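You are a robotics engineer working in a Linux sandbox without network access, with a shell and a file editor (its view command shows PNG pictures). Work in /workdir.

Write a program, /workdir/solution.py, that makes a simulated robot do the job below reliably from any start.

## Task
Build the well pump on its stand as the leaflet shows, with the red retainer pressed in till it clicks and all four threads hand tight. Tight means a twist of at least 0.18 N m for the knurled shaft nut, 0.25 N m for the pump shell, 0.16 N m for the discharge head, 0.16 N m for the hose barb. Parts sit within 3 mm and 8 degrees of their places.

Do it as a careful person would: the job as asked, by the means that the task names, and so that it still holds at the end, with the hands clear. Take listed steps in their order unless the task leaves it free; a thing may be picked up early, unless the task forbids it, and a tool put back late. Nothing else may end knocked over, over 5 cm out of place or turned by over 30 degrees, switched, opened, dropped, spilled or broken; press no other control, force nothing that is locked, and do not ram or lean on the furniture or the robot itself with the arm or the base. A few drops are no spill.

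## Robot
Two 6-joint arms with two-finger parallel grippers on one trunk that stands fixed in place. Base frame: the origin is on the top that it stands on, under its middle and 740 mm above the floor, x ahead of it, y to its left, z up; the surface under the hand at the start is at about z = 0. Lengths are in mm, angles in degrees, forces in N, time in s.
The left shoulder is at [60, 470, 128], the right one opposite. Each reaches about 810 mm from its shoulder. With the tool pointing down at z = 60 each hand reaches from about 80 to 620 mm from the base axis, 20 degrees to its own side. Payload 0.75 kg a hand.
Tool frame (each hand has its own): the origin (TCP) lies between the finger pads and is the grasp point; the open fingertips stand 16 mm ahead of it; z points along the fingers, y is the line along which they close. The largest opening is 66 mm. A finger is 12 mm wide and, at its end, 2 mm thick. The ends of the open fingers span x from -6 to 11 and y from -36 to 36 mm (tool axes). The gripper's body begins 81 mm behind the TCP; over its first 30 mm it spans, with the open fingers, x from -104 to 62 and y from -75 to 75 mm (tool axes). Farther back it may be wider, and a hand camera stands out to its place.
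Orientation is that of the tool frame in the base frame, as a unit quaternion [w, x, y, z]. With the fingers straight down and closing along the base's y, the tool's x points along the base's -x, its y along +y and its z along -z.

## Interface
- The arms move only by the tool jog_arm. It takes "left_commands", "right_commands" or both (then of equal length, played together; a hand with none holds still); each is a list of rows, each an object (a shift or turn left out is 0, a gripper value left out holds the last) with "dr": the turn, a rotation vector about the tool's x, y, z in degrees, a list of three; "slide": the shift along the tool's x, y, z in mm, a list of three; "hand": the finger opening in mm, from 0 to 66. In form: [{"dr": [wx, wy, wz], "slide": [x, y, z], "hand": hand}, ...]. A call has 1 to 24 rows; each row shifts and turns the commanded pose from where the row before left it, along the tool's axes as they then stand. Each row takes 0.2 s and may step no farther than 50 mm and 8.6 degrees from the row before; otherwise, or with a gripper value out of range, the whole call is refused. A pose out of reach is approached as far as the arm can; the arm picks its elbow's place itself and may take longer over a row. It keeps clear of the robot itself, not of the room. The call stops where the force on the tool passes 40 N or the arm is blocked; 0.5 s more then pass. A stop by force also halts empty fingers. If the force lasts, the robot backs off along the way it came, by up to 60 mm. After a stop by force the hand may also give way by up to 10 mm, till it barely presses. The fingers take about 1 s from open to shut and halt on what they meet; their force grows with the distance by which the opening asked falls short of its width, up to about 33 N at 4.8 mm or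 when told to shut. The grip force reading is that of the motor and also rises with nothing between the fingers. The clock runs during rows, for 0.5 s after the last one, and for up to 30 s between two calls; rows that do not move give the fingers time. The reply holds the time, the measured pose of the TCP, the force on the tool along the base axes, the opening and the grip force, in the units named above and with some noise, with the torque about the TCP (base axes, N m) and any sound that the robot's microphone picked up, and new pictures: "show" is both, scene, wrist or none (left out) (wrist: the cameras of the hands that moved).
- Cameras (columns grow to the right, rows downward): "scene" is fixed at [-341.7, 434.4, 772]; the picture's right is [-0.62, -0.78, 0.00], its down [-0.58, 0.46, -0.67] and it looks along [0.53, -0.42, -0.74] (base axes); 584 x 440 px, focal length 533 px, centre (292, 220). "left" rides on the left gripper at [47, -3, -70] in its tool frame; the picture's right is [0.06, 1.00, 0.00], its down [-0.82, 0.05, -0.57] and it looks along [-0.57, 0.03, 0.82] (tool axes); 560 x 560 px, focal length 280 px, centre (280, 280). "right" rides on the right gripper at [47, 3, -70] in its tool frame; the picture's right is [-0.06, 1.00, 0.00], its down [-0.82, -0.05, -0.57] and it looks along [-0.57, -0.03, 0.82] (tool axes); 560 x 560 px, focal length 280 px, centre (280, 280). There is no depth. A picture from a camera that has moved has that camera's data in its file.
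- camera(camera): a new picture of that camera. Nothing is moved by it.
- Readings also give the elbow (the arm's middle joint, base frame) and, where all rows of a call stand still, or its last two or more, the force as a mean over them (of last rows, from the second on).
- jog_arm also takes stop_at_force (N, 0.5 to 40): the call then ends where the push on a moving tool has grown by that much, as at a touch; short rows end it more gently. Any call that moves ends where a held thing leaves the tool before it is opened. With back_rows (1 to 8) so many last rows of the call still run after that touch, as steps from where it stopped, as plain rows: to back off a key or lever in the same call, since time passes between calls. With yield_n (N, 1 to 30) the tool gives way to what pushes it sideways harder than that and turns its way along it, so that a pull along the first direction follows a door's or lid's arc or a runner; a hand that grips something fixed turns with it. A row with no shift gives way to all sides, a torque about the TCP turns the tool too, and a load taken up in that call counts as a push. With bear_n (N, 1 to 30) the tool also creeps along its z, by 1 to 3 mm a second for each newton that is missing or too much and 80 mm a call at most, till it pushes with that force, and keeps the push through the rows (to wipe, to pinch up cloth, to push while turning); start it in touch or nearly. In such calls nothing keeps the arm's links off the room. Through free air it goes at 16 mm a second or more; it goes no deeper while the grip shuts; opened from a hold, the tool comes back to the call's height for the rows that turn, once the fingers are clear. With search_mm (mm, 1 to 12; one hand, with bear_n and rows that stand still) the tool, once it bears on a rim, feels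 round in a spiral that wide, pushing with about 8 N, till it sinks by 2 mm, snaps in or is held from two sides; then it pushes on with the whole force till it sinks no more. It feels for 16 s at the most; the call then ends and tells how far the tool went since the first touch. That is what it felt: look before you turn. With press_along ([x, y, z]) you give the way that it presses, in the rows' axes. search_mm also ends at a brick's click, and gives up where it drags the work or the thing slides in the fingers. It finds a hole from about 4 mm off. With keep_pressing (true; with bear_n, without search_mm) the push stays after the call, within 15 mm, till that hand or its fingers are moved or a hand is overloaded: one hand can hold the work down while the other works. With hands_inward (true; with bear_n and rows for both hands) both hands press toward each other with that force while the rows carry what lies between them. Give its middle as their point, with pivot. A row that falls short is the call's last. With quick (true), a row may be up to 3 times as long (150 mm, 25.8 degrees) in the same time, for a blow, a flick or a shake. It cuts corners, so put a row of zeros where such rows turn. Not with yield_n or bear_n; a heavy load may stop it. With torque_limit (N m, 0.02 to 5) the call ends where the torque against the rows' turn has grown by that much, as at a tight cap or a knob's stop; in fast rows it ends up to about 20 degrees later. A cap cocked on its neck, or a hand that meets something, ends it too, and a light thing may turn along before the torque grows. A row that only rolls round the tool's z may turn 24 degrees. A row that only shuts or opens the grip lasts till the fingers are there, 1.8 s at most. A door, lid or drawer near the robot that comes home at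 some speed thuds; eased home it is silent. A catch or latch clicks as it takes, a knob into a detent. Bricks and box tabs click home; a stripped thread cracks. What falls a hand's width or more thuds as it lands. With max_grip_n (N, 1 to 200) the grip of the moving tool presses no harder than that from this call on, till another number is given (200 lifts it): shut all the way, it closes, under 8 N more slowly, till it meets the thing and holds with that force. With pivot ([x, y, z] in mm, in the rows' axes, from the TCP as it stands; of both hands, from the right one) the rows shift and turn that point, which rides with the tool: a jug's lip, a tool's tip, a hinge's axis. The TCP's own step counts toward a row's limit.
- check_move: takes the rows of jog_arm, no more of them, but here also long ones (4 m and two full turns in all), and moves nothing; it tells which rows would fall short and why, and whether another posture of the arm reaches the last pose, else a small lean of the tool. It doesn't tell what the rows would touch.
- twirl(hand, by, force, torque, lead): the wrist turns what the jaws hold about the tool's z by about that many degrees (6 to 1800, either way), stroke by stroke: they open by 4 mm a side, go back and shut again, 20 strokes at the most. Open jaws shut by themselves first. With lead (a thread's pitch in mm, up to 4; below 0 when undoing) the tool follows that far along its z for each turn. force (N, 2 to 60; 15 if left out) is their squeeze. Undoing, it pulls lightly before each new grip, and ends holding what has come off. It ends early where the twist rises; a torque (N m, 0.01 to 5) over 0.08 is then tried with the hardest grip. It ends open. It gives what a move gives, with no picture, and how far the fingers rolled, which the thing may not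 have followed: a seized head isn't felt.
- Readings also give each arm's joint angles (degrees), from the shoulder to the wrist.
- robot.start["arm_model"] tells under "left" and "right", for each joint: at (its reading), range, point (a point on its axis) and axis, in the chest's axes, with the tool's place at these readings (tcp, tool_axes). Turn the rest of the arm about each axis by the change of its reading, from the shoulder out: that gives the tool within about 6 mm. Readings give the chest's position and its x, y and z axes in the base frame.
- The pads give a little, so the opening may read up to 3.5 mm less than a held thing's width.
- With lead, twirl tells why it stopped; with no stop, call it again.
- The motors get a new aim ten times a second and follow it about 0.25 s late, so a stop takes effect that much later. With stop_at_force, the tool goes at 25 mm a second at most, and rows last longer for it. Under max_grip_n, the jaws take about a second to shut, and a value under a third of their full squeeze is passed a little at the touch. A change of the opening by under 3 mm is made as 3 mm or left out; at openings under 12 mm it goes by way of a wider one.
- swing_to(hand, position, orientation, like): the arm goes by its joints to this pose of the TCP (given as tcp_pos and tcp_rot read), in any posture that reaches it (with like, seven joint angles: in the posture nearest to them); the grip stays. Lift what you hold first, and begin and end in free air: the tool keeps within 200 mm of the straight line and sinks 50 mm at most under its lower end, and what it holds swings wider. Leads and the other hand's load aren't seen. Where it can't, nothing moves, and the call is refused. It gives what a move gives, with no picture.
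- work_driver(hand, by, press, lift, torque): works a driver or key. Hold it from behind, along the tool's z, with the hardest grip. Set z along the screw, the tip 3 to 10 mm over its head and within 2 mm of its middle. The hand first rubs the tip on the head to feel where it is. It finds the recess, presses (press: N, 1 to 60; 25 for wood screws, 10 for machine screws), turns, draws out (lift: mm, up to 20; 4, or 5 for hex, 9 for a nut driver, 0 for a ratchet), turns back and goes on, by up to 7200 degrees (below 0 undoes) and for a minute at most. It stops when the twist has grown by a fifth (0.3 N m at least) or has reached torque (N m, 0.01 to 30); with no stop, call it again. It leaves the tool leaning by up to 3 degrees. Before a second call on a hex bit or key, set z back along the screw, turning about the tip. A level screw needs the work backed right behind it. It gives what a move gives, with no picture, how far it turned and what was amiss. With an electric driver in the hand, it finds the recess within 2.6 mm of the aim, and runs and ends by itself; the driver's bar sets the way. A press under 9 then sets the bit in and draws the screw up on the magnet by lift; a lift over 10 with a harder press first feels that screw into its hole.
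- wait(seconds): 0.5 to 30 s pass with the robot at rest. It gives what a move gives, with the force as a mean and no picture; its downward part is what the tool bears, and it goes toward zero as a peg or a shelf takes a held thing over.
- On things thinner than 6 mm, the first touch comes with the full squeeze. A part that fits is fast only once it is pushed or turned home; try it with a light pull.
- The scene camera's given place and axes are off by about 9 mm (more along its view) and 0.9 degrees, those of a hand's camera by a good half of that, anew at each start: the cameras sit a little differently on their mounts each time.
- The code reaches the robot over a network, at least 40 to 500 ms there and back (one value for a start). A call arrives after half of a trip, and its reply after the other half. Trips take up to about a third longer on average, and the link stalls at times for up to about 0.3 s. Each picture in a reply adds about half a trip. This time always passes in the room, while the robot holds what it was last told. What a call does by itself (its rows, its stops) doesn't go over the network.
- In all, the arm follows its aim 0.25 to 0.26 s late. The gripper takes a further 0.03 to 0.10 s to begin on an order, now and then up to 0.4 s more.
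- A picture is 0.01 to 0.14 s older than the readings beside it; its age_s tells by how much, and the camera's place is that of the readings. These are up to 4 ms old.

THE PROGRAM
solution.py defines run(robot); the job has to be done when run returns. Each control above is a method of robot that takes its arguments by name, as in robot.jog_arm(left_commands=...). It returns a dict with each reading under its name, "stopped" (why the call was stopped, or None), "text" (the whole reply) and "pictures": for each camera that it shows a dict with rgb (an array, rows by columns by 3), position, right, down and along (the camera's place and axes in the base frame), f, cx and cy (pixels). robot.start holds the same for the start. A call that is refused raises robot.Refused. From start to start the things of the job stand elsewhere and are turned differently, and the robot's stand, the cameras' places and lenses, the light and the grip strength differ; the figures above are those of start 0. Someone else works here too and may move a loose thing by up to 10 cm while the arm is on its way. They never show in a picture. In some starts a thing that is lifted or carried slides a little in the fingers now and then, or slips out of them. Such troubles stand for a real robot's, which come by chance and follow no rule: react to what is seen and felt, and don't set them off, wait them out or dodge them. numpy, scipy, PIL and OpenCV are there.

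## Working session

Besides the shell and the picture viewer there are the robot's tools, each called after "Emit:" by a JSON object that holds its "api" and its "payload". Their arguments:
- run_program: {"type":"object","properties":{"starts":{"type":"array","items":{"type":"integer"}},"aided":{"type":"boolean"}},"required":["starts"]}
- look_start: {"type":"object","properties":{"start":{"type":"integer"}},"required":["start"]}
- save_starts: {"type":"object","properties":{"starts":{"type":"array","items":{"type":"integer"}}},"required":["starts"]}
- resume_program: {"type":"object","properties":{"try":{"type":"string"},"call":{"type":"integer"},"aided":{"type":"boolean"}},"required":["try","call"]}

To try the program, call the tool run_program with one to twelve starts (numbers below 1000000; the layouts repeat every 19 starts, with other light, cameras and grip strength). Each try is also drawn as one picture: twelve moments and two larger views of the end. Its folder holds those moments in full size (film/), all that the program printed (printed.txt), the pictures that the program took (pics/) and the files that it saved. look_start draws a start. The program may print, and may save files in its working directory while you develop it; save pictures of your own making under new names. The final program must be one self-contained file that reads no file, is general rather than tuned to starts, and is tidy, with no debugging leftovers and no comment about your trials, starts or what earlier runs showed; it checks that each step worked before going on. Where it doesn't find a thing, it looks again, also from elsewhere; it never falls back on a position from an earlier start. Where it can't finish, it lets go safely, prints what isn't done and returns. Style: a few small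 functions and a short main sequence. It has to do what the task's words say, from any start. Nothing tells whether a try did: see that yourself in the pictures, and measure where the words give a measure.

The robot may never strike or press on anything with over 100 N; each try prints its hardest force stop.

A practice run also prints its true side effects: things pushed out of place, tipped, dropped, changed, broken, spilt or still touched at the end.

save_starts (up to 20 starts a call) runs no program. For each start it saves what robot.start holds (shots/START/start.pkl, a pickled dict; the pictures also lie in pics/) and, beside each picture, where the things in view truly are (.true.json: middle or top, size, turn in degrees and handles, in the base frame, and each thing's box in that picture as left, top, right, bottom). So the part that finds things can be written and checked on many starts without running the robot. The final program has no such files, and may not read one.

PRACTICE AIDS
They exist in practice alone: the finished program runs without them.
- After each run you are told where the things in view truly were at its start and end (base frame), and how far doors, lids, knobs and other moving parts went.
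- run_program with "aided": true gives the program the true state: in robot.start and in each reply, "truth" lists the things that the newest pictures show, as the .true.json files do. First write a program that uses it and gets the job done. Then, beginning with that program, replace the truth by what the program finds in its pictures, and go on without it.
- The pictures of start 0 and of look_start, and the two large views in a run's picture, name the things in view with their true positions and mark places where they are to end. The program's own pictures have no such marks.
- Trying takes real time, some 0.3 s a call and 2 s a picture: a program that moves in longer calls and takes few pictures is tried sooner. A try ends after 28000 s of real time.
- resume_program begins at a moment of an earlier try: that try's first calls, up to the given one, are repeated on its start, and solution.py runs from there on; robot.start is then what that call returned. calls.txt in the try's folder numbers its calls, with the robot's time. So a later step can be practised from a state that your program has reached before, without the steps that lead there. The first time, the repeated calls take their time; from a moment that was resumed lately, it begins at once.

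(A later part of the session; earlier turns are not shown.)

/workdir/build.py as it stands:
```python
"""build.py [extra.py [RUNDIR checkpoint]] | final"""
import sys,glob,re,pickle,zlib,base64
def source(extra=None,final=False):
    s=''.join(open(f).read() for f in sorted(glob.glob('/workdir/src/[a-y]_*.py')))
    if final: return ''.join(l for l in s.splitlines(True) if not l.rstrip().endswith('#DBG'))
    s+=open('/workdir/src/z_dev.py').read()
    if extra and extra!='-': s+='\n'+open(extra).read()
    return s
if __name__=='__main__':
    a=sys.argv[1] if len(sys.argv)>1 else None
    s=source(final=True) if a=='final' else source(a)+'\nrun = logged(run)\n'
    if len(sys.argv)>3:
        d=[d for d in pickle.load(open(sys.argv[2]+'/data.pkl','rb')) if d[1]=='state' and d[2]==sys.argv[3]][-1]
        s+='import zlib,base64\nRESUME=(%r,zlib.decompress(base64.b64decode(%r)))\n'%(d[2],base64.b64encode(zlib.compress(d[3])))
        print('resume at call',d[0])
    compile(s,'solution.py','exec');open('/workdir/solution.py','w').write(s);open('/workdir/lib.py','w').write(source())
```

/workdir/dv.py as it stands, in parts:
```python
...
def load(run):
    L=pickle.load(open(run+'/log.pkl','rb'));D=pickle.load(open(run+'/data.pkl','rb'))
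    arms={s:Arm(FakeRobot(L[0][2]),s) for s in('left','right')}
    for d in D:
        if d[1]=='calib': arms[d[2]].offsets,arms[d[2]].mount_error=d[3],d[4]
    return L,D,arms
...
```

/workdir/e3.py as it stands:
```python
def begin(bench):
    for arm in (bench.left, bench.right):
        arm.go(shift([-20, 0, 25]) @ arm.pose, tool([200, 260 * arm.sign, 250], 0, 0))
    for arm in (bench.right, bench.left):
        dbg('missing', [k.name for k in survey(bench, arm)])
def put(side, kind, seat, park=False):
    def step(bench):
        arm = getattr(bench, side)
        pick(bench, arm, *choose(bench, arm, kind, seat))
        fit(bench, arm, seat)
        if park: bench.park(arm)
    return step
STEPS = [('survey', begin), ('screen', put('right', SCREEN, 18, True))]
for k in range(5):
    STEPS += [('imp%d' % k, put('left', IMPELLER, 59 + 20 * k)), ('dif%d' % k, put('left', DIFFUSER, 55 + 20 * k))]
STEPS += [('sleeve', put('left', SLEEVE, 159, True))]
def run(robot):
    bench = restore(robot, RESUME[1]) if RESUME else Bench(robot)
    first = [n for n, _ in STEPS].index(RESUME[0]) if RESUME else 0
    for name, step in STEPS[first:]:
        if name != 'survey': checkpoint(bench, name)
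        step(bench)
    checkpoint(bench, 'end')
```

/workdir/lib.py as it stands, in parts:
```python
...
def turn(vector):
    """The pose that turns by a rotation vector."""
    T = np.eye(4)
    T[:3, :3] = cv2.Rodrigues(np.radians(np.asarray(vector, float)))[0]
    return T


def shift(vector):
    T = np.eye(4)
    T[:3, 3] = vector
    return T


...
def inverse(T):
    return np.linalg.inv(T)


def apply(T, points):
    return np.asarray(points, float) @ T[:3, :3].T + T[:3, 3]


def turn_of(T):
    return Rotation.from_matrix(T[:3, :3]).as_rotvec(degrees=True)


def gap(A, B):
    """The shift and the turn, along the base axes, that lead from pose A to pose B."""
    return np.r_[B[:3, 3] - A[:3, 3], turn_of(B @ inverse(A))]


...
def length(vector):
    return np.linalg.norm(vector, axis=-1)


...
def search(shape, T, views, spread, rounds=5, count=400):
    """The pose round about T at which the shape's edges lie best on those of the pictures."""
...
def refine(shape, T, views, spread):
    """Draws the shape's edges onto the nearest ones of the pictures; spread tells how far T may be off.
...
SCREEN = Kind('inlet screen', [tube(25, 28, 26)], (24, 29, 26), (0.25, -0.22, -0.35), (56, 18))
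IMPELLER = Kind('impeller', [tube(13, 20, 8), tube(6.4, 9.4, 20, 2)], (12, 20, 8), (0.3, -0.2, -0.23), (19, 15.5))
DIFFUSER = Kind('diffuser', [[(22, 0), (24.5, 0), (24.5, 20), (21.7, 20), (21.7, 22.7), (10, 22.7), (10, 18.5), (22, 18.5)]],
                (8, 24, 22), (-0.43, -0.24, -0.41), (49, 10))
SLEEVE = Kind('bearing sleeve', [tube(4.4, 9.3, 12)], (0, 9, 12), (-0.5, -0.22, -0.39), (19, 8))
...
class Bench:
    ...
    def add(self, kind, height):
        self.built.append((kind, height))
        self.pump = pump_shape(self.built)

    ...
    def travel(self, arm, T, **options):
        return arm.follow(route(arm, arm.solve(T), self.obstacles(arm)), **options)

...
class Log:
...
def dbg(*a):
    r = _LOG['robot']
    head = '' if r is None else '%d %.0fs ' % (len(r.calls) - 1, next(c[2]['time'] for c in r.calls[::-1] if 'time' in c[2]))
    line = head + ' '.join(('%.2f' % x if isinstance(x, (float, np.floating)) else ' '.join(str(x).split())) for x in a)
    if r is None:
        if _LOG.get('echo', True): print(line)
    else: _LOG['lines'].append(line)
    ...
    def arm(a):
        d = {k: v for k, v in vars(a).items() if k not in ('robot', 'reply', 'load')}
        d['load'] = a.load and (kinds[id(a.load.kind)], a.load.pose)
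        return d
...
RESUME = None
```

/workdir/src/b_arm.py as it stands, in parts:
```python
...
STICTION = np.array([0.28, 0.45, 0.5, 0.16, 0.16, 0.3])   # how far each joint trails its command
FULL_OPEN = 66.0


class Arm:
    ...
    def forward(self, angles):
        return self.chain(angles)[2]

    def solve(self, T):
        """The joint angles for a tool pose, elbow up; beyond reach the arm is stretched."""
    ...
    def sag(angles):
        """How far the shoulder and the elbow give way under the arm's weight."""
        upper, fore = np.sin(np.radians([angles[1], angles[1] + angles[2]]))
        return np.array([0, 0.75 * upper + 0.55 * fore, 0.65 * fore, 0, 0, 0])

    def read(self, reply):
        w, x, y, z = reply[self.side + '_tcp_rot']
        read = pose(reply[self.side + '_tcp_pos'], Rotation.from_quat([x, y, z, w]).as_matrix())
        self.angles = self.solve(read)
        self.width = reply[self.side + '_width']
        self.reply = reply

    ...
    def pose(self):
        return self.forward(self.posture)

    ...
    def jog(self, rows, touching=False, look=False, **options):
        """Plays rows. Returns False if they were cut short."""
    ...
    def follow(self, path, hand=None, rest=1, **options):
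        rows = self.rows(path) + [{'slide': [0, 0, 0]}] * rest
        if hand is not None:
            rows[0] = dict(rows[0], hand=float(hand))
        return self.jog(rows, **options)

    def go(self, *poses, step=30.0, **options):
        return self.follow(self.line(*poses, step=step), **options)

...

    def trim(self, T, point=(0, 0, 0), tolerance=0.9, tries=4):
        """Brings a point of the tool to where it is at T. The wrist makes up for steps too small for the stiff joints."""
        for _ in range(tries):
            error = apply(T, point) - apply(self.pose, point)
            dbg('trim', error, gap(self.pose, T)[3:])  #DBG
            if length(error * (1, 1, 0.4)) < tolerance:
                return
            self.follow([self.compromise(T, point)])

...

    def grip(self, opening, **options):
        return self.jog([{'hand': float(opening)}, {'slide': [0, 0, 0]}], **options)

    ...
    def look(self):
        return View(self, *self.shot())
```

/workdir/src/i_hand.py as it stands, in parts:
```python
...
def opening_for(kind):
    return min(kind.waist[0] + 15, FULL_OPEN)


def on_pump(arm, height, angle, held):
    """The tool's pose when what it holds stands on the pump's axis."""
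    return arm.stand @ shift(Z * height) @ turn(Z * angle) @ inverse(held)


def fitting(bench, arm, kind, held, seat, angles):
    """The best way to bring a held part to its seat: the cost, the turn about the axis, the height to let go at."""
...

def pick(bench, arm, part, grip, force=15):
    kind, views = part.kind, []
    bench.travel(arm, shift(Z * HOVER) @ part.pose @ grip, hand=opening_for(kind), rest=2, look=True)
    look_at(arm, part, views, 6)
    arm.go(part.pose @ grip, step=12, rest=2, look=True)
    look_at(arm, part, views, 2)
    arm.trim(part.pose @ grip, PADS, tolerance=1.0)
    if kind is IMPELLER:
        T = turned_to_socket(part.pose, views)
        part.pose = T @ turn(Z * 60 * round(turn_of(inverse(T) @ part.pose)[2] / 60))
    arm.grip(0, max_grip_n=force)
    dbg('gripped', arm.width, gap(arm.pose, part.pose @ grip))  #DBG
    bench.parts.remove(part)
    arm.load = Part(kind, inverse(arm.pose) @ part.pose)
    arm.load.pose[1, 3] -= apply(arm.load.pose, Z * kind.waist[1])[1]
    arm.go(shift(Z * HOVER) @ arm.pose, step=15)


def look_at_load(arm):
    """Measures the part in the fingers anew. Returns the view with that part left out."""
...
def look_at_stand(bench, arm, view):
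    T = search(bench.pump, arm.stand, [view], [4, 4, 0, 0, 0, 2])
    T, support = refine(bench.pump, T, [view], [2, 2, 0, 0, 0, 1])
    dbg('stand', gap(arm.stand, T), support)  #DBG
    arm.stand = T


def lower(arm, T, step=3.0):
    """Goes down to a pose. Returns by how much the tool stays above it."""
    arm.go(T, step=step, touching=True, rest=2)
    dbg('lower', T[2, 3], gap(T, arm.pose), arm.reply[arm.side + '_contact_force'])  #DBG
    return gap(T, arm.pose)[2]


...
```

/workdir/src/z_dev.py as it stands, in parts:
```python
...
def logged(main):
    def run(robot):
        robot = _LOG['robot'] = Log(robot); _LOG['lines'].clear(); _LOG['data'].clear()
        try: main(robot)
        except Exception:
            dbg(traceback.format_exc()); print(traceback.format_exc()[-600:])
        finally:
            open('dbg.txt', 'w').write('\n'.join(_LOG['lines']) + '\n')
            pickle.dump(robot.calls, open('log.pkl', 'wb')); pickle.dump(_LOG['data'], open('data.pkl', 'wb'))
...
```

```bash
cd /workdir && mkdir -p bak && cp -r src bak/src_017 && python - <<'E'
import re
p='src/b_arm.py'; s=open(p).read()
s=s.replace("""FULL_OPEN = 66.0
""","""FULL_OPEN = 66.0
STILL = {'slide': [0, 0, 0]}
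""")
s=s.replace("[{'slide': [0, 0, 0]}] * rest","[STILL] * rest").replace("[{'hand': float(opening)}, {'slide': [0, 0, 0]}]","[{'hand': float(opening)}, STILL]")
a=s.index("    def trim("); b=s.index("    def grip(")
s=s[:a]+'''    def trim(self, T, point=(0, 0, 0), tolerance=(1, 1, 4), tries=4):
        """Brings a point of the tool to where it is at T. Small steps are left to the wrist, which sticks least."""
        for _ in range(tries):
            error = (apply(T, point) - apply(self.pose, point)) / tolerance
            dbg('trim', error * tolerance, gap(self.pose, T)[3:])  #DBG
            if length(error) < 1:
                return
            goal = self.solve(T)
            angles = np.where(abs(goal - self.posture) < [0.45, 0.45, 0.6, 0, 0, 0], self.posture, goal)

            def miss(angles):
                there = self.forward(angles)
                return np.r_[(apply(T, point) - apply(there, point)) / tolerance, gap(there, T)[3:] * 0.4]

            J = np.array([miss(angles) - miss(angles + d) for d in np.eye(6)[3:]]).T
            self.follow([angles + np.r_[0, 0, 0, np.linalg.lstsq(J, miss(angles), rcond=None)[0]]])

    def bear(self, force, seconds=2.0, **options):
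        """Presses down with a force, giving way to the sides."""
        options = options or {'yield_n': 1}
        self.jog([STILL] * round(5 * seconds), True, bear_n=force, press_along=(-self.pose[2, :3]).tolist(), **options)
        self.command, self.lag = self.angles - self.sag(self.angles), np.zeros(6)

'''+s[b:]
open(p,'w').write(s)
E
cat > e4.py <<'E'
PITCHES = (45,); IMPELLER.slide = 0; DIFFUSER.slide = 0
def fit(bench, arm, seat):
    kind = arm.load.kind
    cost, angle, height = fitting(bench, arm, kind, arm.load.pose, seat, range(0, 360, kind.symmetry))
    at = lambda z: on_pump(arm, z, angle, arm.load.pose)
    def tell(t):
        P = inverse(arm.stand) @ arm.pose @ arm.load.pose
        dbg(t, P[:3, 3], turn_of(turn(-Z * angle) @ P), arm.reply.get('left_mean force'), arm.reply['stopped'] or '', [(t['yaw'], t.get('tilt'), t['foot_top_z']) for t in arm.reply.get('truth', []) if t['name'] == kind.name and length(np.array(t['centre'][:2]) - arm.stand[:2, 3]) < 10])
        return P[2, 3]
    bench.travel(arm, at(200), rest=2, look=True)
    look_at_stand(bench, arm, look_at_load(arm)); dbg('posture', arm.posture)
    P = arm.load.pose[:3, 3]
    if kind is SCREEN:
        arm.go(at(64), step=15); arm.trim(at(64), P); lower(arm, at(35))
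    elif kind is IMPELLER:
        arm.go(at(191), step=10); arm.trim(at(191), P, (1.3, 1.3, 4))
        arm.go(at(163), step=6); arm.trim(at(163), P); tell('over')
        arm.bear(12, 2.4); tell('12')
        for k in range(5):
            z0 = tell('') if k else 999
            arm.bear(28, 3); z = tell('28')
            if z0 - z < 1 or z < seat + 1: break
        arm.bear(1, 2); tell('1')
    else:
        arm.go(at(seat + 14), step=12); arm.trim(at(seat + 14), P); tell('over')
        arm.bear(4, 2); tell('4')
        arm.bear(12, 2); tell('12')
        arm.bear(1, 1.6); tell('1')
    if kind is not SCREEN:
        view = arm.look(); T = view.tool @ arm.load.pose
        T2, support = refine(kind.shape, search(kind.shape, T, [view], [2, 2, 2, 5, 5, 0]), [view], [1, 1, 1, 3, 3, 0]); dbg('in hand', gap(T, T2), support)
    arm.grip(opening_for(kind)); arm.load = None
    arm.go(arm.pose @ shift(-30 * Z), step=10, rest=2, look=True)
    view = arm.look(); bench.add(kind, seat); look_at_stand(bench, arm, view)
    place = arm.stand @ shift(Z * seat)
    T, support = refine(kind.shape, search(kind.shape, place, [view], [1, 1, 6, 3, 3, 0]), [view], [0.5, 0.5, 3, 2, 2, 0])
    dbg('SEAT', kind.name, gap(place, T), support, [(t['yaw'], t.get('tilt'), t['foot_top_z']) for t in arm.reply.get('truth', []) if t['name'] == kind.name and length(np.array(t['centre'][:2]) - arm.stand[:2, 3]) < 10])
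exec(open('/workdir/e3.py').read()) if 0 else None
E
sed -i 's/^exec(.*$//' e4.py; cat e3.py >> e4.py; sed -i "s/^def run(robot):/STEPS = STEPS[:6]\ndef run(robot):/" e4.py
sed -i 's/arm.trim(part.pose @ grip, PADS, tolerance=1.0)/arm.trim(part.pose @ grip, PADS, (1.8, 1.8, 1.6))/; s/^def pick(bench, arm, part, grip, force=15)/def pick(bench, arm, part, grip, force=40)/' src/i_hand.py
python build.py e4.py
```

```text
(no output)
```

Emit:
{"api": "run_program", "payload": {"starts": [0,2,3], "aided": true}}

```text
start 0: the program ran to its end; ended at 62 s after 22 calls; force stops 0; side effects: none; picture: runs/018_start0/film.png
truly, at the start (base frame, mm): pump stand middle [195.0, -36.0, 93.0], turned -82.0 degrees; impeller middle [95.0, 284.0, 18.0], turned 66.0 degrees; diffuser middle [243.0, 352.0, 17.0], turned 162.0 degrees; impeller middle [97.0, 215.0, 18.0], turned -90.0 degrees; diffuser middle [247.0, 215.0, 19.0], turned -90.0 degrees; impeller middle [114.0, 119.0, 18.0], turned 12.0 degrees; diffuser middle [247.0, 133.0, 19.0], turned -90.0 degrees; impeller middle [29.0, 321.0, 18.0], turned -173.0 degrees; diffuser middle [173.0, 297.0, 19.0], turned -90.0 degrees; impeller middle [23.0, 215.0, 18.0], turned -90.0 degrees; diffuser middle [173.0, 215.0, 19.0], turned -90.0 degrees; inlet screen middle [61.0, -181.0, 21.0], turned -61.0 degrees; bearing sleeve middle [173.0, 160.0, 14.0], turned 19.0 degrees; valve poppet middle [129.0, -181.0, 29.0], turned -89.0 degrees; knurled shaft nut middle [-12.0, 127.0, 14.0], turned 169.0 degrees; pump shell middle [220.0, -269.0, 86.0], turned -89.0 degrees
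truly, at the end (base frame, mm): pump stand middle [195.0, -36.0, 93.0], turned -82.0 degrees; impeller middle [95.0, 284.0, 18.0], turned 66.0 degrees; diffuser middle [243.0, 352.0, 17.0], turned 162.0 degrees; impeller middle [97.0, 215.0, 18.0], turned -90.0 degrees; diffuser middle [247.0, 215.0, 19.0], turned -90.0 degrees; impeller middle [114.0, 119.0, 18.0], turned 12.0 degrees; diffuser middle [247.0, 133.0, 19.0], turned -90.0 degrees; impeller middle [29.0, 321.0, 18.0], turned -173.0 degrees; diffuser middle [173.0, 297.0, 19.0], turned -90.0 degrees; impeller middle [23.0, 215.0, 18.0], turned -90.0 degrees; diffuser middle [173.0, 215.0, 19.0], turned -90.0 degrees; inlet screen middle [61.0, -181.0, 21.0], turned -61.0 degrees; bearing sleeve middle [173.0, 160.0, 14.0], turned 19.0 degrees; valve poppet middle [129.0, -181.0, 29.0], turned -89.0 degrees; knurled shaft nut middle [-12.0, 127.0, 14.0], turned 169.0 degrees; pump shell middle [220.0, -269.0, 86.0], turned -89.0 degrees
Traceback (most recent call last):
  File "solution.py", line 1003, in run
    try: main(robot)
         ~~~~^^^^^^^
  File "solution.py", line 1091, in run
    step(bench)
    ~~~~^^^^^^^
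  File "solution.py", line 1077, in step
    pick(bench, arm, *choose(bench, arm, kind, seat))
                      ~~~~~~^^^^^^^^^^^^^^^^^^^^^^^^
  File "solution.py", line 875, in choose
    cost, yaw, pitch, part = min(options, key=lambda option: option[0])
                             ~~~^^^^^^^^^^^^^^^^^^^^^^^^^^^^^^^^^^^^^^^
ValueError: min() iterable argument is empty

start 2: the program ran to its end; ended at 71 s after 22 calls; force stops 0; side effects: none; picture: runs/018_start2/film.png
truly, at the start (base frame, mm): pump stand middle [186.0, -30.0, 93.0], turned -158.0 degrees; impeller middle [87.0, 317.0, 18.0], turned 131.0 degrees; diffuser middle [271.0, 321.0, 19.0], turned -152.0 degrees; impeller middle [96.0, 216.0, 18.0], turned -91.0 degrees; diffuser middle [246.0, 214.0, 19.0], turned -91.0 degrees; impeller middle [95.0, 134.0, 18.0], turned -91.0 degrees; diffuser middle [237.0, 110.0, 19.0], turned 146.0 degrees; impeller middle [22.0, 325.0, 18.0], turned -89.0 degrees; diffuser middle [163.0, 308.0, 19.0], turned -2.0 degrees; impeller middle [22.0, 216.0, 18.0], turned -91.0 degrees; diffuser middle [183.0, 236.0, 19.0], turned 178.0 degrees; inlet screen middle [-20.0, -186.0, 18.0], turned -105.0 degrees; bearing sleeve middle [148.0, 148.0, 14.0], turned 105.0 degrees; valve poppet middle [165.0, -190.0, 29.0], turned 139.0 degrees; knurled shaft nut middle [43.0, 126.0, 14.0], turned 37.0 degrees; pump shell middle [225.0, -270.0, 86.0], turned -90.0 degrees
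truly, at the end (base frame, mm): pump stand middle [186.0, -30.0, 93.0], turned -158.0 degrees; impeller middle [87.0, 317.0, 18.0], turned 131.0 degrees; diffuser middle [271.0, 321.0, 19.0], turned -152.0 degrees; impeller middle [96.0, 216.0, 18.0], turned -91.0 degrees; diffuser middle [246.0, 214.0, 19.0], turned -91.0 degrees; impeller middle [95.0, 134.0, 18.0], turned -91.0 degrees; diffuser middle [237.0, 110.0, 19.0], turned 146.0 degrees; impeller middle [22.0, 325.0, 18.0], turned -89.0 degrees; diffuser middle [163.0, 308.0, 19.0], turned -2.0 degrees; impeller middle [22.0, 216.0, 18.0], turned -91.0 degrees; diffuser middle [183.0, 236.0, 19.0], turned 178.0 degrees; inlet screen middle [-20.0, -186.0, 18.0], turned -105.0 degrees; bearing sleeve middle [148.0, 148.0, 14.0], turned 105.0 degrees; valve poppet middle [165.0, -190.0, 29.0], turned 139.0 degrees; knurled shaft nut middle [43.0, 126.0, 14.0], turned 37.0 degrees; pump shell middle [225.0, -270.0, 86.0], turned -90.0 degrees
Traceback (most recent call last):
  File "solution.py", line 1003, in run
    try: main(robot)
         ~~~~^^^^^^^
  File "solution.py", line 1091, in run
    step(bench)
    ~~~~^^^^^^^
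  File "solution.py", line 1077, in step
    pick(bench, arm, *choose(bench, arm, kind, seat))
                      ~~~~~~^^^^^^^^^^^^^^^^^^^^^^^^
  File "solution.py", line 875, in choose
    cost, yaw, pitch, part = min(options, key=lambda option: option[0])
                             ~~~^^^^^^^^^^^^^^^^^^^^^^^^^^^^^^^^^^^^^^^
ValueError: min() iterable argument is empty

start 3: the program ran to its end; ended at 64 s after 22 calls; force stops 0; side effects: none; picture: runs/018_start3/film.png
truly, at the start (base frame, mm): pump stand middle [208.0, -32.0, 93.0], turned 163.0 degrees; impeller middle [113.0, 314.0, 18.0], turned 172.0 degrees; diffuser middle [180.0, 367.0, 11.0], turned 1.0 degrees; impeller middle [97.0, 215.0, 18.0], turned -90.0 degrees; diffuser middle [247.0, 215.0, 19.0], turned -90.0 degrees; impeller middle [77.0, 148.0, 18.0], turned 117.0 degrees; diffuser middle [258.0, 131.0, 19.0], turned 145.0 degrees; impeller middle [27.0, 327.0, 18.0], turned -78.0 degrees; diffuser middle [173.0, 297.0, 19.0], turned -90.0 degrees; impeller middle [40.0, 210.0, 18.0], turned 85.0 degrees; diffuser middle [173.0, 215.0, 19.0], turned -90.0 degrees; inlet screen middle [6.0, -148.0, 19.0], turned -39.0 degrees; bearing sleeve middle [148.0, 144.0, 14.0], turned -65.0 degrees; valve poppet middle [135.0, -180.0, 29.0], turned -90.0 degrees; knurled shaft nut middle [23.0, 133.0, 14.0], turned -90.0 degrees; pump shell middle [225.0, -270.0, 86.0], turned -90.0 degrees
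truly, at the end (base frame, mm): pump stand middle [208.0, -32.0, 93.0], turned 163.0 degrees; impeller middle [113.0, 314.0, 18.0], turned 172.0 degrees; diffuser middle [180.0, 367.0, 11.0], turned 1.0 degrees; impeller middle [97.0, 215.0, 18.0], turned -90.0 degrees; diffuser middle [247.0, 215.0, 19.0], turned -90.0 degrees; impeller middle [77.0, 148.0, 18.0], turned 117.0 degrees; diffuser middle [258.0, 131.0, 19.0], turned 145.0 degrees; impeller middle [27.0, 327.0, 18.0], turned -78.0 degrees; diffuser middle [173.0, 297.0, 19.0], turned -90.0 degrees; impeller middle [40.0, 210.0, 18.0], turned 85.0 degrees; diffuser middle [173.0, 215.0, 19.0], turned -90.0 degrees; inlet screen middle [6.0, -148.0, 19.0], turned -39.0 degrees; bearing sleeve middle [148.0, 144.0, 14.0], turned -65.0 degrees; valve poppet middle [135.0, -180.0, 29.0], turned -90.0 degrees; knurled shaft nut middle [23.0, 133.0, 14.0], turned -90.0 degrees; pump shell middle [225.0, -270.0, 86.0], turned -90.0 degrees
Traceback (most recent call last):
  File "solution.py", line 1003, in run
    try: main(robot)
         ~~~~^^^^^^^
  File "solution.py", line 1091, in run
    step(bench)
    ~~~~^^^^^^^
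  File "solution.py", line 1077, in step
    pick(bench, arm, *choose(bench, arm, kind, seat))
                      ~~~~~~^^^^^^^^^^^^^^^^^^^^^^^^
  File "solution.py", line 875, in choose
    cost, yaw, pitch, part = min(options, key=lambda option: option[0])
                             ~~~^^^^^^^^^^^^^^^^^^^^^^^^^^^^^^^^^^^^^^^
ValueError: min() iterable argument is empty
```

```bash
cd /workdir && sed -i '1s/.*/IMPELLER.slide = 0; DIFFUSER.slide = 0/' e4.py && sed -i 's/^        arm = getattr(bench, side)$/        global PITCHES\n        arm = getattr(bench, side); PITCHES = (45, 52) if kind is not SCREEN else (20, 30, 38, 45, 52)/' e4.py && sed -i 's/print(traceback.format_exc()\[-600:\])/print(traceback.format_exc()[-200:])/' src/z_dev.py && python build.py e4.py runs/018_start0 screen
```

```text
resume at call 22
```

Emit:
{"api": "resume_program", "payload": {"try": "018_start0", "call": 22, "aided": true}}

```text
start 0: the program ran to its end; ended at 258 s after 91 calls; force stops 0; side effects: none; picture: runs/019_start0/film.png
truly, at the start (base frame, mm): pump stand middle [195.0, -36.0, 93.0], turned -82.0 degrees; impeller middle [95.0, 284.0, 18.0], turned 66.0 degrees; diffuser middle [243.0, 352.0, 17.0], turned 162.0 degrees; impeller middle [97.0, 215.0, 18.0], turned -90.0 degrees; diffuser middle [247.0, 215.0, 19.0], turned -90.0 degrees; impeller middle [114.0, 119.0, 18.0], turned 12.0 degrees; diffuser middle [247.0, 133.0, 19.0], turned -90.0 degrees; impeller middle [29.0, 321.0, 18.0], turned -173.0 degrees; diffuser middle [173.0, 297.0, 19.0], turned -90.0 degrees; impeller middle [23.0, 215.0, 18.0], turned -90.0 degrees; diffuser middle [173.0, 215.0, 19.0], turned -90.0 degrees; inlet screen middle [61.0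, -181.0, 21.0], turned -61.0 degrees; bearing sleeve middle [173.0, 160.0, 14.0], turned 19.0 degrees; valve poppet middle [129.0, -181.0, 29.0], turned -89.0 degrees; knurled shaft nut middle [-12.0, 127.0, 14.0], turned 169.0 degrees; pump shell middle [220.0, -269.0, 86.0], turned -89.0 degrees
truly, at the end (base frame, mm): pump stand middle [195.0, -35.0, 93.0], turned -82.0 degrees; impeller middle [95.0, 284.0, 18.0], turned 66.0 degrees; diffuser middle [243.0, 352.0, 17.0], turned 162.0 degrees; impeller middle [97.0, 215.0, 18.0], turned -90.0 degrees; diffuser middle [194.0, -35.0, 88.0], turned -13.0 degrees; impeller middle [195.0, -36.0, 90.0], turned -21.0 degrees; diffuser middle [194.0, -35.0, 68.0], turned 158.0 degrees; impeller middle [29.0, 321.0, 18.0], turned -173.0 degrees; diffuser middle [173.0, 297.0, 19.0], turned -90.0 degrees; diffuser middle [173.0, 215.0, 19.0], turned -90.0 degrees; inlet screen middle [195.0, -35.0, 31.0], turned -14.0 degrees; bearing sleeve middle [173.0, 160.0, 14.0], turned 19.0 degrees; valve poppet middle [129.0, -181.0, 29.0], turned -89.0 degrees; knurled shaft nut middle [-12.0, 127.0, 14.0], turned 169.0 degrees; pump shell middle [220.0, -269.0, 86.0], turned -89.0 degrees; discharge head middle [130.0, -271.0, 29.0], turned -89.0 degrees
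```

```bash
cd /workdir && cut -c1-230 runs/019_start0/dbg.txt
```

```text
0 62s ===== screen
0 62s choose inlet screen [ 59.21 -182.42 8.89] 22.30 10 52
0 62s route 0
1 67s look inlet screen [-0.85 -0.43 -0.73 0.02 -0.35 -0. ] 0.51
2 69s look inlet screen [-0.44 -0.41 -0.82 -0.85 1.61 0. ] 0.48
2 69s trim [-1.25 -0.3 0.02] [-1.04 1.88 0.02]
3 71s gripped 53.90 [-1.14 -0.04 0.14 -1.07 2.13 0.02]
4 72s route 22
5 76s load [-1.37 1.04 1.11 0.61 1.5 -0.79] 0.57 53.90
5 76s stand [-0.05 -0.29 0. -0. -0. -0.06] 0.58
5 76s posture [ 80.86 1.61 106.18 -43.48 27.87 55.12]
6 79s trim [ 1.97 -1.26 -2.48] [-0.21 0.02 -0.3 ]
7 80s trim [ 0.4 0.45 -1.21] [0.21 0.24 0.16]
8 83s lower 59.75 [-0.05 1.73 2.28 0.09 -0.7 0.36] [-4.5, -4.9, 7.0]
10 87s stand [-0.43 -0.38 -0. 0. 0. 0.32] 0.41
10 87s SEAT inlet screen [-0.4 0.28 -0.05 -0.26 0.15 -0. ] 0.47 [(-14.0, 0, [18.0, 44.0])]
10 87s route 71
12 96s ===== imp0
12 96s choose impeller [ 23.64 216.13 9.73] 13.13 350 45
12 96s route 0
13 100s look impeller [ 0.64 0.08 -0.4 -0.19 -0.03 0. ] 0.65
14 102s look impeller [-0.27 0.13 0.17 0.26 0.48 -0. ] 0.65
14 102s trim [-0.77 -0.9 0.85] [-0.08 0.43 0.1 ]
15 103s gripped 17.40 [-0.86 -1.05 0.88 0.19 0.55 0.6 ]
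16 104s route 78
17 110s load [-0.17 0.48 0.72 -0.04 -0.38 0.04] 0.71 17.40
17 110s stand [ 0.07 0.53 -0. -0. -0. 0.05] 0.52
17 110s posture [-79.48 16.23 84.75 20.14 36.31 -28.29]
18 111s trim [0.81 0.16 2.47] [-0.1 -0.45 -0.08]
19 112s trim [-1.04 -0.65 -1.5 ] [0.06 0.27 0.03]
20 113s trim [ 1.3 -1.03 0.58] [-0.27 -0.38 -0.03]
21 114s trim [-0.82 -0.95 -0.52] [-0.17 0.41 -0.17]
22 115s trim [ 0.36 -1.86 0.74] [-0.61 0.08 -0.27]
23 116s over [ -0.96 -1.56 162.51] [0.55 0.14 0.34] None  [(-142.0, 1, [162.0, 183.0])]
24 119s 12 [ -0.37 0.33 149.88] [ 0.26 -1.48 0.09] [-0.24, 2.4, 7.55]  [(-142.0, 1, [149.0, 170.0])]
25 123s 28 [ -0.18 1.01 114.47] [-0.74 -3.64 -0.06] [0.38, 4.63, 19.15]  [(-142.0, 1, [114.0, 135.0])]
25 123s  [ -0.18 1.01 114.47] [-0.74 -3.64 -0.06] [0.38, 4.63, 19.15]  [(-142.0, 1, [114.0, 135.0])]
26 126s 28 [-0.24 0.86 63.23] [-0.93 -3.54 0.33] [2.22, 0.7, 18.66]  [(-142.0, 1, [63.0, 84.0])]
26 126s  [-0.24 0.86 63.23] [-0.93 -3.54 0.33] [2.22, 0.7, 18.66]  [(-142.0, 1, [63.0, 84.0])]
27 130s 28 [-0.16 0.95 60.01] [-0.96 -4.55 -0.05] [2.22, 1.77, 26.59]  [(-142.0, 0, [60.0, 80.0])]
27 130s  [-0.16 0.95 60.01] [-0.96 -4.55 -0.05] [2.22, 1.77, 26.59]  [(-142.0, 0, [60.0, 80.0])]
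28 133s 28 [-0.08 0.64 59.81] [-0.64 -3.67 -0.27] [3.93, -3.6, 28.67]  [(-142.0, 0, [60.0, 80.0])]
29 136s 1 [-0.06 -0.55 59.71] [0.62 0.67 0.23] [3.79, -8.37, 10.85]  [(-142.0, 0, [60.0, 80.0])]
30 136s in hand [-0.37 0.15 0.53 -0.91 0.15 -0. ] 0.55
32 139s stand [ 1.06 -1.91 0. -0. -0. -0.44] 0.50
32 139s SEAT impeller [-0.12 0.38 0.49 -1.19 -0.84 -0. ] 0.52 [(-142.0, 0, [60.0, 80.0])]
32 139s ===== dif0
32 139s choose diffuser [247.77 134.28 8.13] 18.22 20 52
32 139s route 7
33 143s look diffuser [ 0.99 0.88 -0.29 -0.14 0.73 0. ] 0.55
34 146s look diffuser [-0.92 -0.43 0.6 -0.35 0.6 0. ] 0.57
34 146s trim [-1.09 -2.47 0.66] [-0.28 0.9 0.08]
35 146s trim [-0.89 -2.81 1.86] [-0.53 0.85 0.09]
36 148s trim [-0.99 -2.81 2.16] [-0.53 0.85 0.09]
37 148s trim [-1.09 -2.81 2.16] [-0.53 0.85 0.09]
39 151s gripped 47.00 [-2.01 -1.51 2.17 -0.46 1.07 0.4 ]
40 153s route 17
42 160s load [-0.42 0.16 0.38 -0.01 0.1 0.01] 0.66 46.70
42 160s stand [-1.46 2.13 -0. -0. -0. -0.35] 0.58
42 160s posture [-66.77 15.93 90.69 -42.44 31.01 54.9 ]
43 164s trim [ 1.35 2.29 -2.59] [ 0.39 0.03 -0.08]
44 165s trim [ 0.69 -0.17 0.34] [-0.47 0.28 -0.18]
44 165s over [ 0.66 -0.26 68.66] [0.08 0.54 0.18] None  [(158.0, 1, [68.0, 92.0])]
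45 167s 4 [ 0.14 -0.38 56.98] [-0.01 0.78 0.26] [0.76, 0.07, 3.66]  [(158.0, 1, [57.0, 80.0])]
46 170s 12 [-0.03 -0.22 56.6 ] [-0.05 0.68 0.58] [0.05, 3.21, 11.12]  [(159.0, 0, [57.0, 80.0])]
47 172s 1 [ 0.45 -0.27 56.63] [-0.4 1.51 0.3 ] [1.12, -3.25, 5.9]  [(159.0, 0, [57.0, 80.0])]
48 172s in hand [ 0.74 0.88 0.66 -1.14 0.32 -0. ] 0.52
50 175s stand [ 0.15 -2.67 0. 0. -0. 0.91] 0.46
50 175s SEAT diffuser [ 0.06 1.08 0.86 3.67 -0.71 -0.02] 0.54 [(159.0, 0, [57.0, 80.0])]
50 175s ===== imp1
50 175s choose impeller [114.49 120.3 9.04] 11.44 290 45
50 175s route 72
52 183s look impeller [ 0.59 0.08 0.03 -0.09 0.04 -0. ] 0.62
53 185s look impeller [ 0.14 -0.03 -0.15 0.02 0.11 0. ] 0.68
53 185s trim [-1.79 -0.89 0. ] [ 0.06 0.03 -0.05]
54 186s trim [-1.88 -0.36 0.5 ] [ 0.19 0.1 -0.02]
55 187s trim [-1.98 -0.36 0.5 ] [ 0.19 0.1 -0.02]
56 188s trim [-1.98 -0.36 0.5 ] [ 0.19 0.1 -0.02]
58 190s gripped 17.40 [-1.62 -0.19 0.3 0.18 0.27 0.98]
59 191s route 17
60 196s load [-0.22 0.2 0.06 -0.13 0.03 0.13] 0.74 17.40
60 196s stand [0.48 2.26 0. 0. 0. 0.31] 0.61
60 196s posture [-79.68 17.41 83.02 18.67 37.67 -27.04]
61 197s trim [ 0.23 -0.65 -0.13] [-0.02 0.22 0.34]
62 199s trim [-1.53 0.63 -3.17] [ 0.42 0.19 -0.22]
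63 200s trim [ 1.58 -0.03 -0.87] [ 0.12 -0.54 0.14]
64 201s trim [-1.15 -1.25 -0.43] [-0.2 0.15 -0.17]
65 202s trim [-0.15 0.15 -0.84] [0.24 0.06 0.01]
65 202s over [ -0.12 0.17 163.84] [-0.24 -0.02 -0.01] None  [(-22.0, 0, [164.0, 184.0]), (-142.0, 0, [60.0, 80.0])]
66 205s 12 [ 0.14 1.5 149.34] [-1.78 -0.29 -0.47] [-0.38, 2.76, 7.73]  [(-21.0, 6, [147.0, 172.0]), (-142.0, 0, [60.0, 80.0])]
67 208s 28 [ -0.2 1.95 142.77] [-5.92 -1.12 -0.89] [-0.32, 5.28, 22.73]  [(-22.0, 3, [141.0, 164.0]), (-142.0, 0, [60.0, 80.0])]
67 208s  [ -0.2 1.95 142.77] [-5.92 -1.12 -0.89] [-0.32, 5.28, 22.73]  [(-22.0, 3, [141.0, 164.0]), (-142.0, 0, [60.0, 80.0])]
68 212s 28 [ 0.02 1.39 103.17] [-5.6 -1.23 -0.75] [2.68, -3.7, 22.04]  [(-22.0, 2, [103.0, 124.0]), (-142.0, 0, [60.0, 80.0])]
68 212s  [ 0.02 1.39 103.17] [-5.6 -1.23 -0.75] [2.68, -3.7, 22.04]  [(-22.0, 2, [103.0, 124.0]), (-142.0, 0, [60.0, 80.0])]
69 216s 28 [-0.04 1.36 79.71] [-6.32 -1.73 -0.64] [2.38, -2.08, 23.54]  [(-21.0, 0, [80.0, 100.0]), (-142.0, 0, [60.0, 80.0])]
70 218s 1 [ 0.44 -0.5 79.62] [-1.44 -0.6 -0.91] [4.26, -8.68, 10.52]  [(-21.0, 0, [80.0, 100.0]), (-142.0, 0, [60.0, 80.0])]
71 218s in hand [-0.2 0.75 0.88 1.24 1.08 0.01] 0.57
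73 222s stand [ 0.42 -1.25 0. -0. 0. -0.87] 0.50
73 222s SEAT impeller [ 0.06 0.32 0.51 -0.8 -0.34 0.01] 0.55 [(-21.0, 0, [80.0, 100.0]), (-142.0, 0, [60.0, 80.0])]
73 222s ===== dif1
73 222s choose diffuser [247.66 216.31 8.23] 12.94 220 45
73 222s route 31
75 228s look diffuser [-1.12 -0.47 0.01 0.5 -0.16 0.01] 0.65
76 230s look diffuser [ 0.45 0.32 0.47 0.17 -0.26 0. ] 0.64
76 230s trim [ 3.62 -1.06 0.94] [ 0.39 -0.65 0.08]
77 231s trim [-1.76 0.16 0.23] [ 0.19 0.06 -0.07]
78 233s gripped 47.00 [-1.86 0.22 0.24 0. 0. -0.23]
79 234s route 187
81 242s load [-0.48 0.27 0.6 -0.01 -0.04 0.01] 0.75 47.00
81 242s stand [-0.73 1.45 0. 0. 0. 0.62] 0.57
81 242s posture [-79.78 16.65 84.73 20.02 37.17 -28.99]
82 245s trim [-0.92 -0.88 -1.11] [ 0.27 0.14 -0.04]
83 246s trim [-0.5 -0.88 -0.11] [ 0.28 0.08 -0.18]
84 247s trim [ 0.06 -1.13 1.03] [ 0.14 -0.08 -0.05]
85 248s trim [ 0.04 -0.45 0.4 ] [0.31 0.16 0.24]
85 248s over [-0.02 -0.45 88.6 ] [-0.22 0.27 -0.24] None  [(-13.0, 1, [88.0, 112.0]), (159.0, 0, [57.0, 80.0])]
86 250s 4 [ 0.38 -1.05 79.85] [-0.36 0.63 0.17] [-0.05, 1.37, 3.47]  [(-12.0, 1, [79.0, 103.0]), (159.0, 0, [57.0, 80.0])]
87 253s 12 [ 0.13 1.16 76.77] [-1.36 2.15 -0.29] [0.1, 1.84, 9.3]  [(-13.0, 0, [77.0, 100.0]), (158.0, 0, [57.0, 80.0])]
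88 255s 1 [ 0.62 -0.51 76.88] [-1.03 1.72 -0.43] [1.39, -3.2, 5.22]  [(-13.0, 0, [77.0, 100.0]), (158.0, 0, [57.0, 80.0])]
89 255s in hand [ 0.09 1.05 -1.72 7.39 2.89 0.1 ] 0.41
91 258s stand [ 0.65 -1.51 0. 0. 0. -0.61] 0.45
91 258s SEAT diffuser [-0.4 0.44 1.35 0.62 0.11 -0.01] 0.45 [(-13.0, 0, [77.0, 100.0]), (158.0, 0, [57.0, 80.0])]
91 258s ===== end
```

```bash
cd /workdir
cat > t5.py <<'E'
from dv import *
import sys
A=[];B=[]
for run,side in (('runs/009_start0','left'),('runs/009_start2','left'),('runs/009_start0','right'),('runs/008_start0','left')):
    L,D,arms=load(run); arm=arms[side]; C=arm.forward(arm.angles)
    for n,k,r in L[1:]:
        if n!='jog_arm' or side+'_commands' not in k: continue
        for row in k[side+'_commands']: C=C@shift(row.get('slide',[0,0,0]))@turn(row.get('dr',[0,0,0]))
        arm.read(r); q=arm.angles
        if 'bear_n' in k or 'out of reach' in r['text']: break
        if r['stopped']: C=arm.forward(q); continue
        d=arm.solve(C)-q+arm.sag(q)
        J=np.array([gap(arm.forward(q),arm.forward(q+e*1e-2))*100 for e in np.eye(6)]); J[:,:3]*=180/np.pi/1000
        w=np.r_[r.get(side+'_mean force',r[side+'_contact_force']),r[side+'_ft_torque']]
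        A.append(d);B.append(-J@w)
        if abs(w[2])>8: print(d,B[-1],q)
A=np.array(A);B=np.array(B);print(len(A))
for j in range(6):
    p=np.polyfit(B[:,j],A[:,j],1);print(j,1/p[0],p[1],np.std(A[:,j]),np.std(A[:,j]-np.polyval(p,B[:,j])))
E
OMP_NUM_THREADS=1 python t5.py; cat tomo.py
```

```text
[-0.52  1.48  1.64 -0.37 -0.56  0.65] [-1.37  5.76  3.05  0.82 -0.36  0.06] [-59.89  29.51  75.53 -48.6   60.89  81.18]
[ 0.61  1.64  1.28 -0.61 -0.23  0.39] [ 0.32  5.22  2.39  0.65 -0.6  -0.02] [-63.38  21.94  86.73 -45.26  45.9   64.75]
110
0 8.049177128661889 0.05457072677316881 0.38061425208193306 0.37887340749705184
1 4.146277288847379 0.536249498540594 0.555881025417584 0.505076090504934
2 2.279196669439826 0.4211167428471177 0.533844056034374 0.39074157819876404
3 7.427537668747431 -0.4513540318911658 0.6925339892940388 0.6920019731408388
4 -28.337289111295537 -0.029035657487422584 0.29151985788527585 0.29115655763459003
5 0.15101205437175655 0.14958865446754463 0.5844181812405973 0.5337986601367257
from dv import *
def tomo(S,pairs,r1,z0,z1,st=.25,k=3):
    R,Zz=np.meshgrid(np.arange(2,r1,st),np.arange(z1,z0,-st));acc=np.zeros(R.shape);cnt=0
    for T,v in pairs:
        e=apply(inverse(T),v.eye);a0=np.arctan2(e[1],e[0]);t=a0+np.linspace(-np.pi,np.pi,48,endpoint=False)
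        P=np.stack([R[...,None]*np.cos(t),R[...,None]*np.sin(t),Zz[...,None]+0*t],-1).reshape(-1,48,3)
        out=[]
        for Q in np.array_split(P,max(1,len(P)//20000+1)):
            u=v.project(apply(T,Q));d=np.roll(u,-1,1)-np.roll(u,1,1);n=d[...,::-1]*(1,-1)/(length(d)[...,None]+1e-9)
            out.append((np.tanh(edge_across(sample(v.edges,u),n)/.08)*sample(v.clear,u)).mean(1))
        w=1/length(e)**2;acc+=w*np.concatenate(out).reshape(R.shape);cnt+=w
    acc/=cnt;im=cv2.applyColorMap((np.clip(acc/acc.max(),0,1)**1.5*255).astype(np.uint8),cv2.COLORMAP_INFERNO);im=cv2.resize(im,None,fx=k,fy=k,interpolation=cv2.INTER_CUBIC)
    px=lambda r,z:(int(((r-2)/st+.5)*k),int(((z1-z)/st+.5)*k))
    for p in S.profiles: cv2.polylines(im,[np.array([px(*q) for q in p])],True,(0,255,0),1)
    from scipy.ndimage import maximum_filter
    pk=np.argwhere((acc==maximum_filter(acc,7))&(acc>.35*acc.max()));pk=sorted(pk,key=lambda p:-acc[tuple(p)])[:12]
    for p in pk: cv2.putText(im,'%.1f,%.1f'%(R[tuple(p)],Zz[tuple(p)]),(px(R[tuple(p)],Zz[tuple(p)])[0]-30,px(R[tuple(p)],Zz[tuple(p)])[1]-5),0,.38,(255,255,255))
    return im,[(round(R[tuple(p)],1),round(Zz[tuple(p)],1),round(acc[tuple(p)],2)) for p in pk]
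def good(S,T,V,share=.75,n=6):
    return sorted([v for v,p,_ in sightings(S,T,V) if len(p)>share*len(S.outline(apply(inverse(T),v.eye))[0])],key=lambda v:length(v.eye-T[:3,3]))[:n]
```

```bash
cd /workdir && python - <<'E'
s=open('e4.py').read()
s=s.replace("STEPS = STEPS[:6]\n","").replace("59 + 20 * k","60 + 20 * k").replace("55 + 20 * k","57 + 20 * k").replace("SLEEVE, 159","SLEEVE, 160")
s=s.replace("PITCHES = (45, 52) if kind is not SCREEN else (20, 30, 38, 45, 52)","PITCHES = (45, 52) if seat < 90 and kind is not SCREEN else (20, 30, 38, 45, 52)")
s=s.replace("""    else:
        arm.go(at(seat + 14)""","""    elif kind is SLEEVE:
        arm.go(at(191), step=10); arm.trim(at(191), P, (0.7, 0.7, 3), 6); tell('over'); arm.look()
        arm.bear(3, 2); z = tell('3')
        if z > 180: arm.bear(4, 0.4, search_mm=3); tell('search')
        arm.bear(8, 2); tell('8')
        arm.bear(1, 1.6); tell('1')
    else:
        arm.go(at(seat + 14)""")
s=s.replace("DIFFUSER.slide = 0","DIFFUSER.slide = 0; SLEEVE.slide = 0")
s=s.replace("first = [n for n, _ in STEPS].index(RESUME[0]) if RESUME else 0","first = 6")
open('e4.py','w').write(s)
E
python build.py e4.py runs/019_start0 end
```

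```text
resume at call 91
```

Emit:
{"api": "resume_program", "payload": {"try": "019_start0", "call": 113, "aided": true}}

```text
start 0: the program ran to its end; ended at 517 s after 131 calls; force stops 0; side effects: none; picture: runs/020_start0/film.png
truly, at the start (base frame, mm): pump stand middle [195.0, -36.0, 93.0], turned -82.0 degrees; impeller middle [95.0, 284.0, 18.0], turned 66.0 degrees; diffuser middle [243.0, 352.0, 17.0], turned 162.0 degrees; impeller middle [97.0, 215.0, 18.0], turned -90.0 degrees; diffuser middle [247.0, 215.0, 19.0], turned -90.0 degrees; impeller middle [114.0, 119.0, 18.0], turned 12.0 degrees; diffuser middle [247.0, 133.0, 19.0], turned -90.0 degrees; impeller middle [29.0, 321.0, 18.0], turned -173.0 degrees; diffuser middle [173.0, 297.0, 19.0], turned -90.0 degrees; impeller middle [23.0, 215.0, 18.0], turned -90.0 degrees; diffuser middle [173.0, 215.0, 19.0], turned -90.0 degrees; inlet screen middle [61.0, -181.0, 21.0], turned -61.0 degrees; bearing sleeve middle [173.0, 160.0, 14.0], turned 19.0 degrees; valve poppet middle [129.0, -181.0, 29.0], turned -89.0 degrees; knurled shaft nut middle [-12.0, 127.0, 14.0], turned 169.0 degrees; pump shell middle [220.0, -269.0, 86.0], turned -89.0 degrees
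truly, at the end (base frame, mm): pump stand middle [195.0, -35.0, 93.0], turned -82.0 degrees; diffuser middle [194.0, -35.0, 148.0], turned 0.0 degrees; diffuser middle [194.0, -35.0, 88.0], turned -13.0 degrees; diffuser middle [194.0, -36.0, 68.0], turned 158.0 degrees; impeller middle [195.0, -36.0, 150.0], turned -22.0 degrees; diffuser middle [194.0, -36.0, 128.0], turned 126.0 degrees; diffuser middle [194.0, -36.0, 108.0], turned 138.0 degrees; inlet screen middle [195.0, -35.0, 31.0], turned -14.0 degrees; bearing sleeve middle [194.0, -35.0, 166.0], turned -84.0 degrees; valve poppet middle [129.0, -181.0, 29.0], turned -89.0 degrees; knurled shaft nut middle [-12.0, 127.0, 14.0], turned 169.0 degrees; pump shell middle [220.0, -269.0, 86.0], turned -89.0 degrees; discharge head middle [130.0, -271.0, 29.0], turned -89.0 degrees; valve retainer middle [12.0, -324.0, 12.0], turned -44.0 degrees; hose barb middle [219.0, -179.0, 37.0], turned -89.0 degrees; casing board middle [129.0, -226.0, 7.0], turned -89.0 degrees
```

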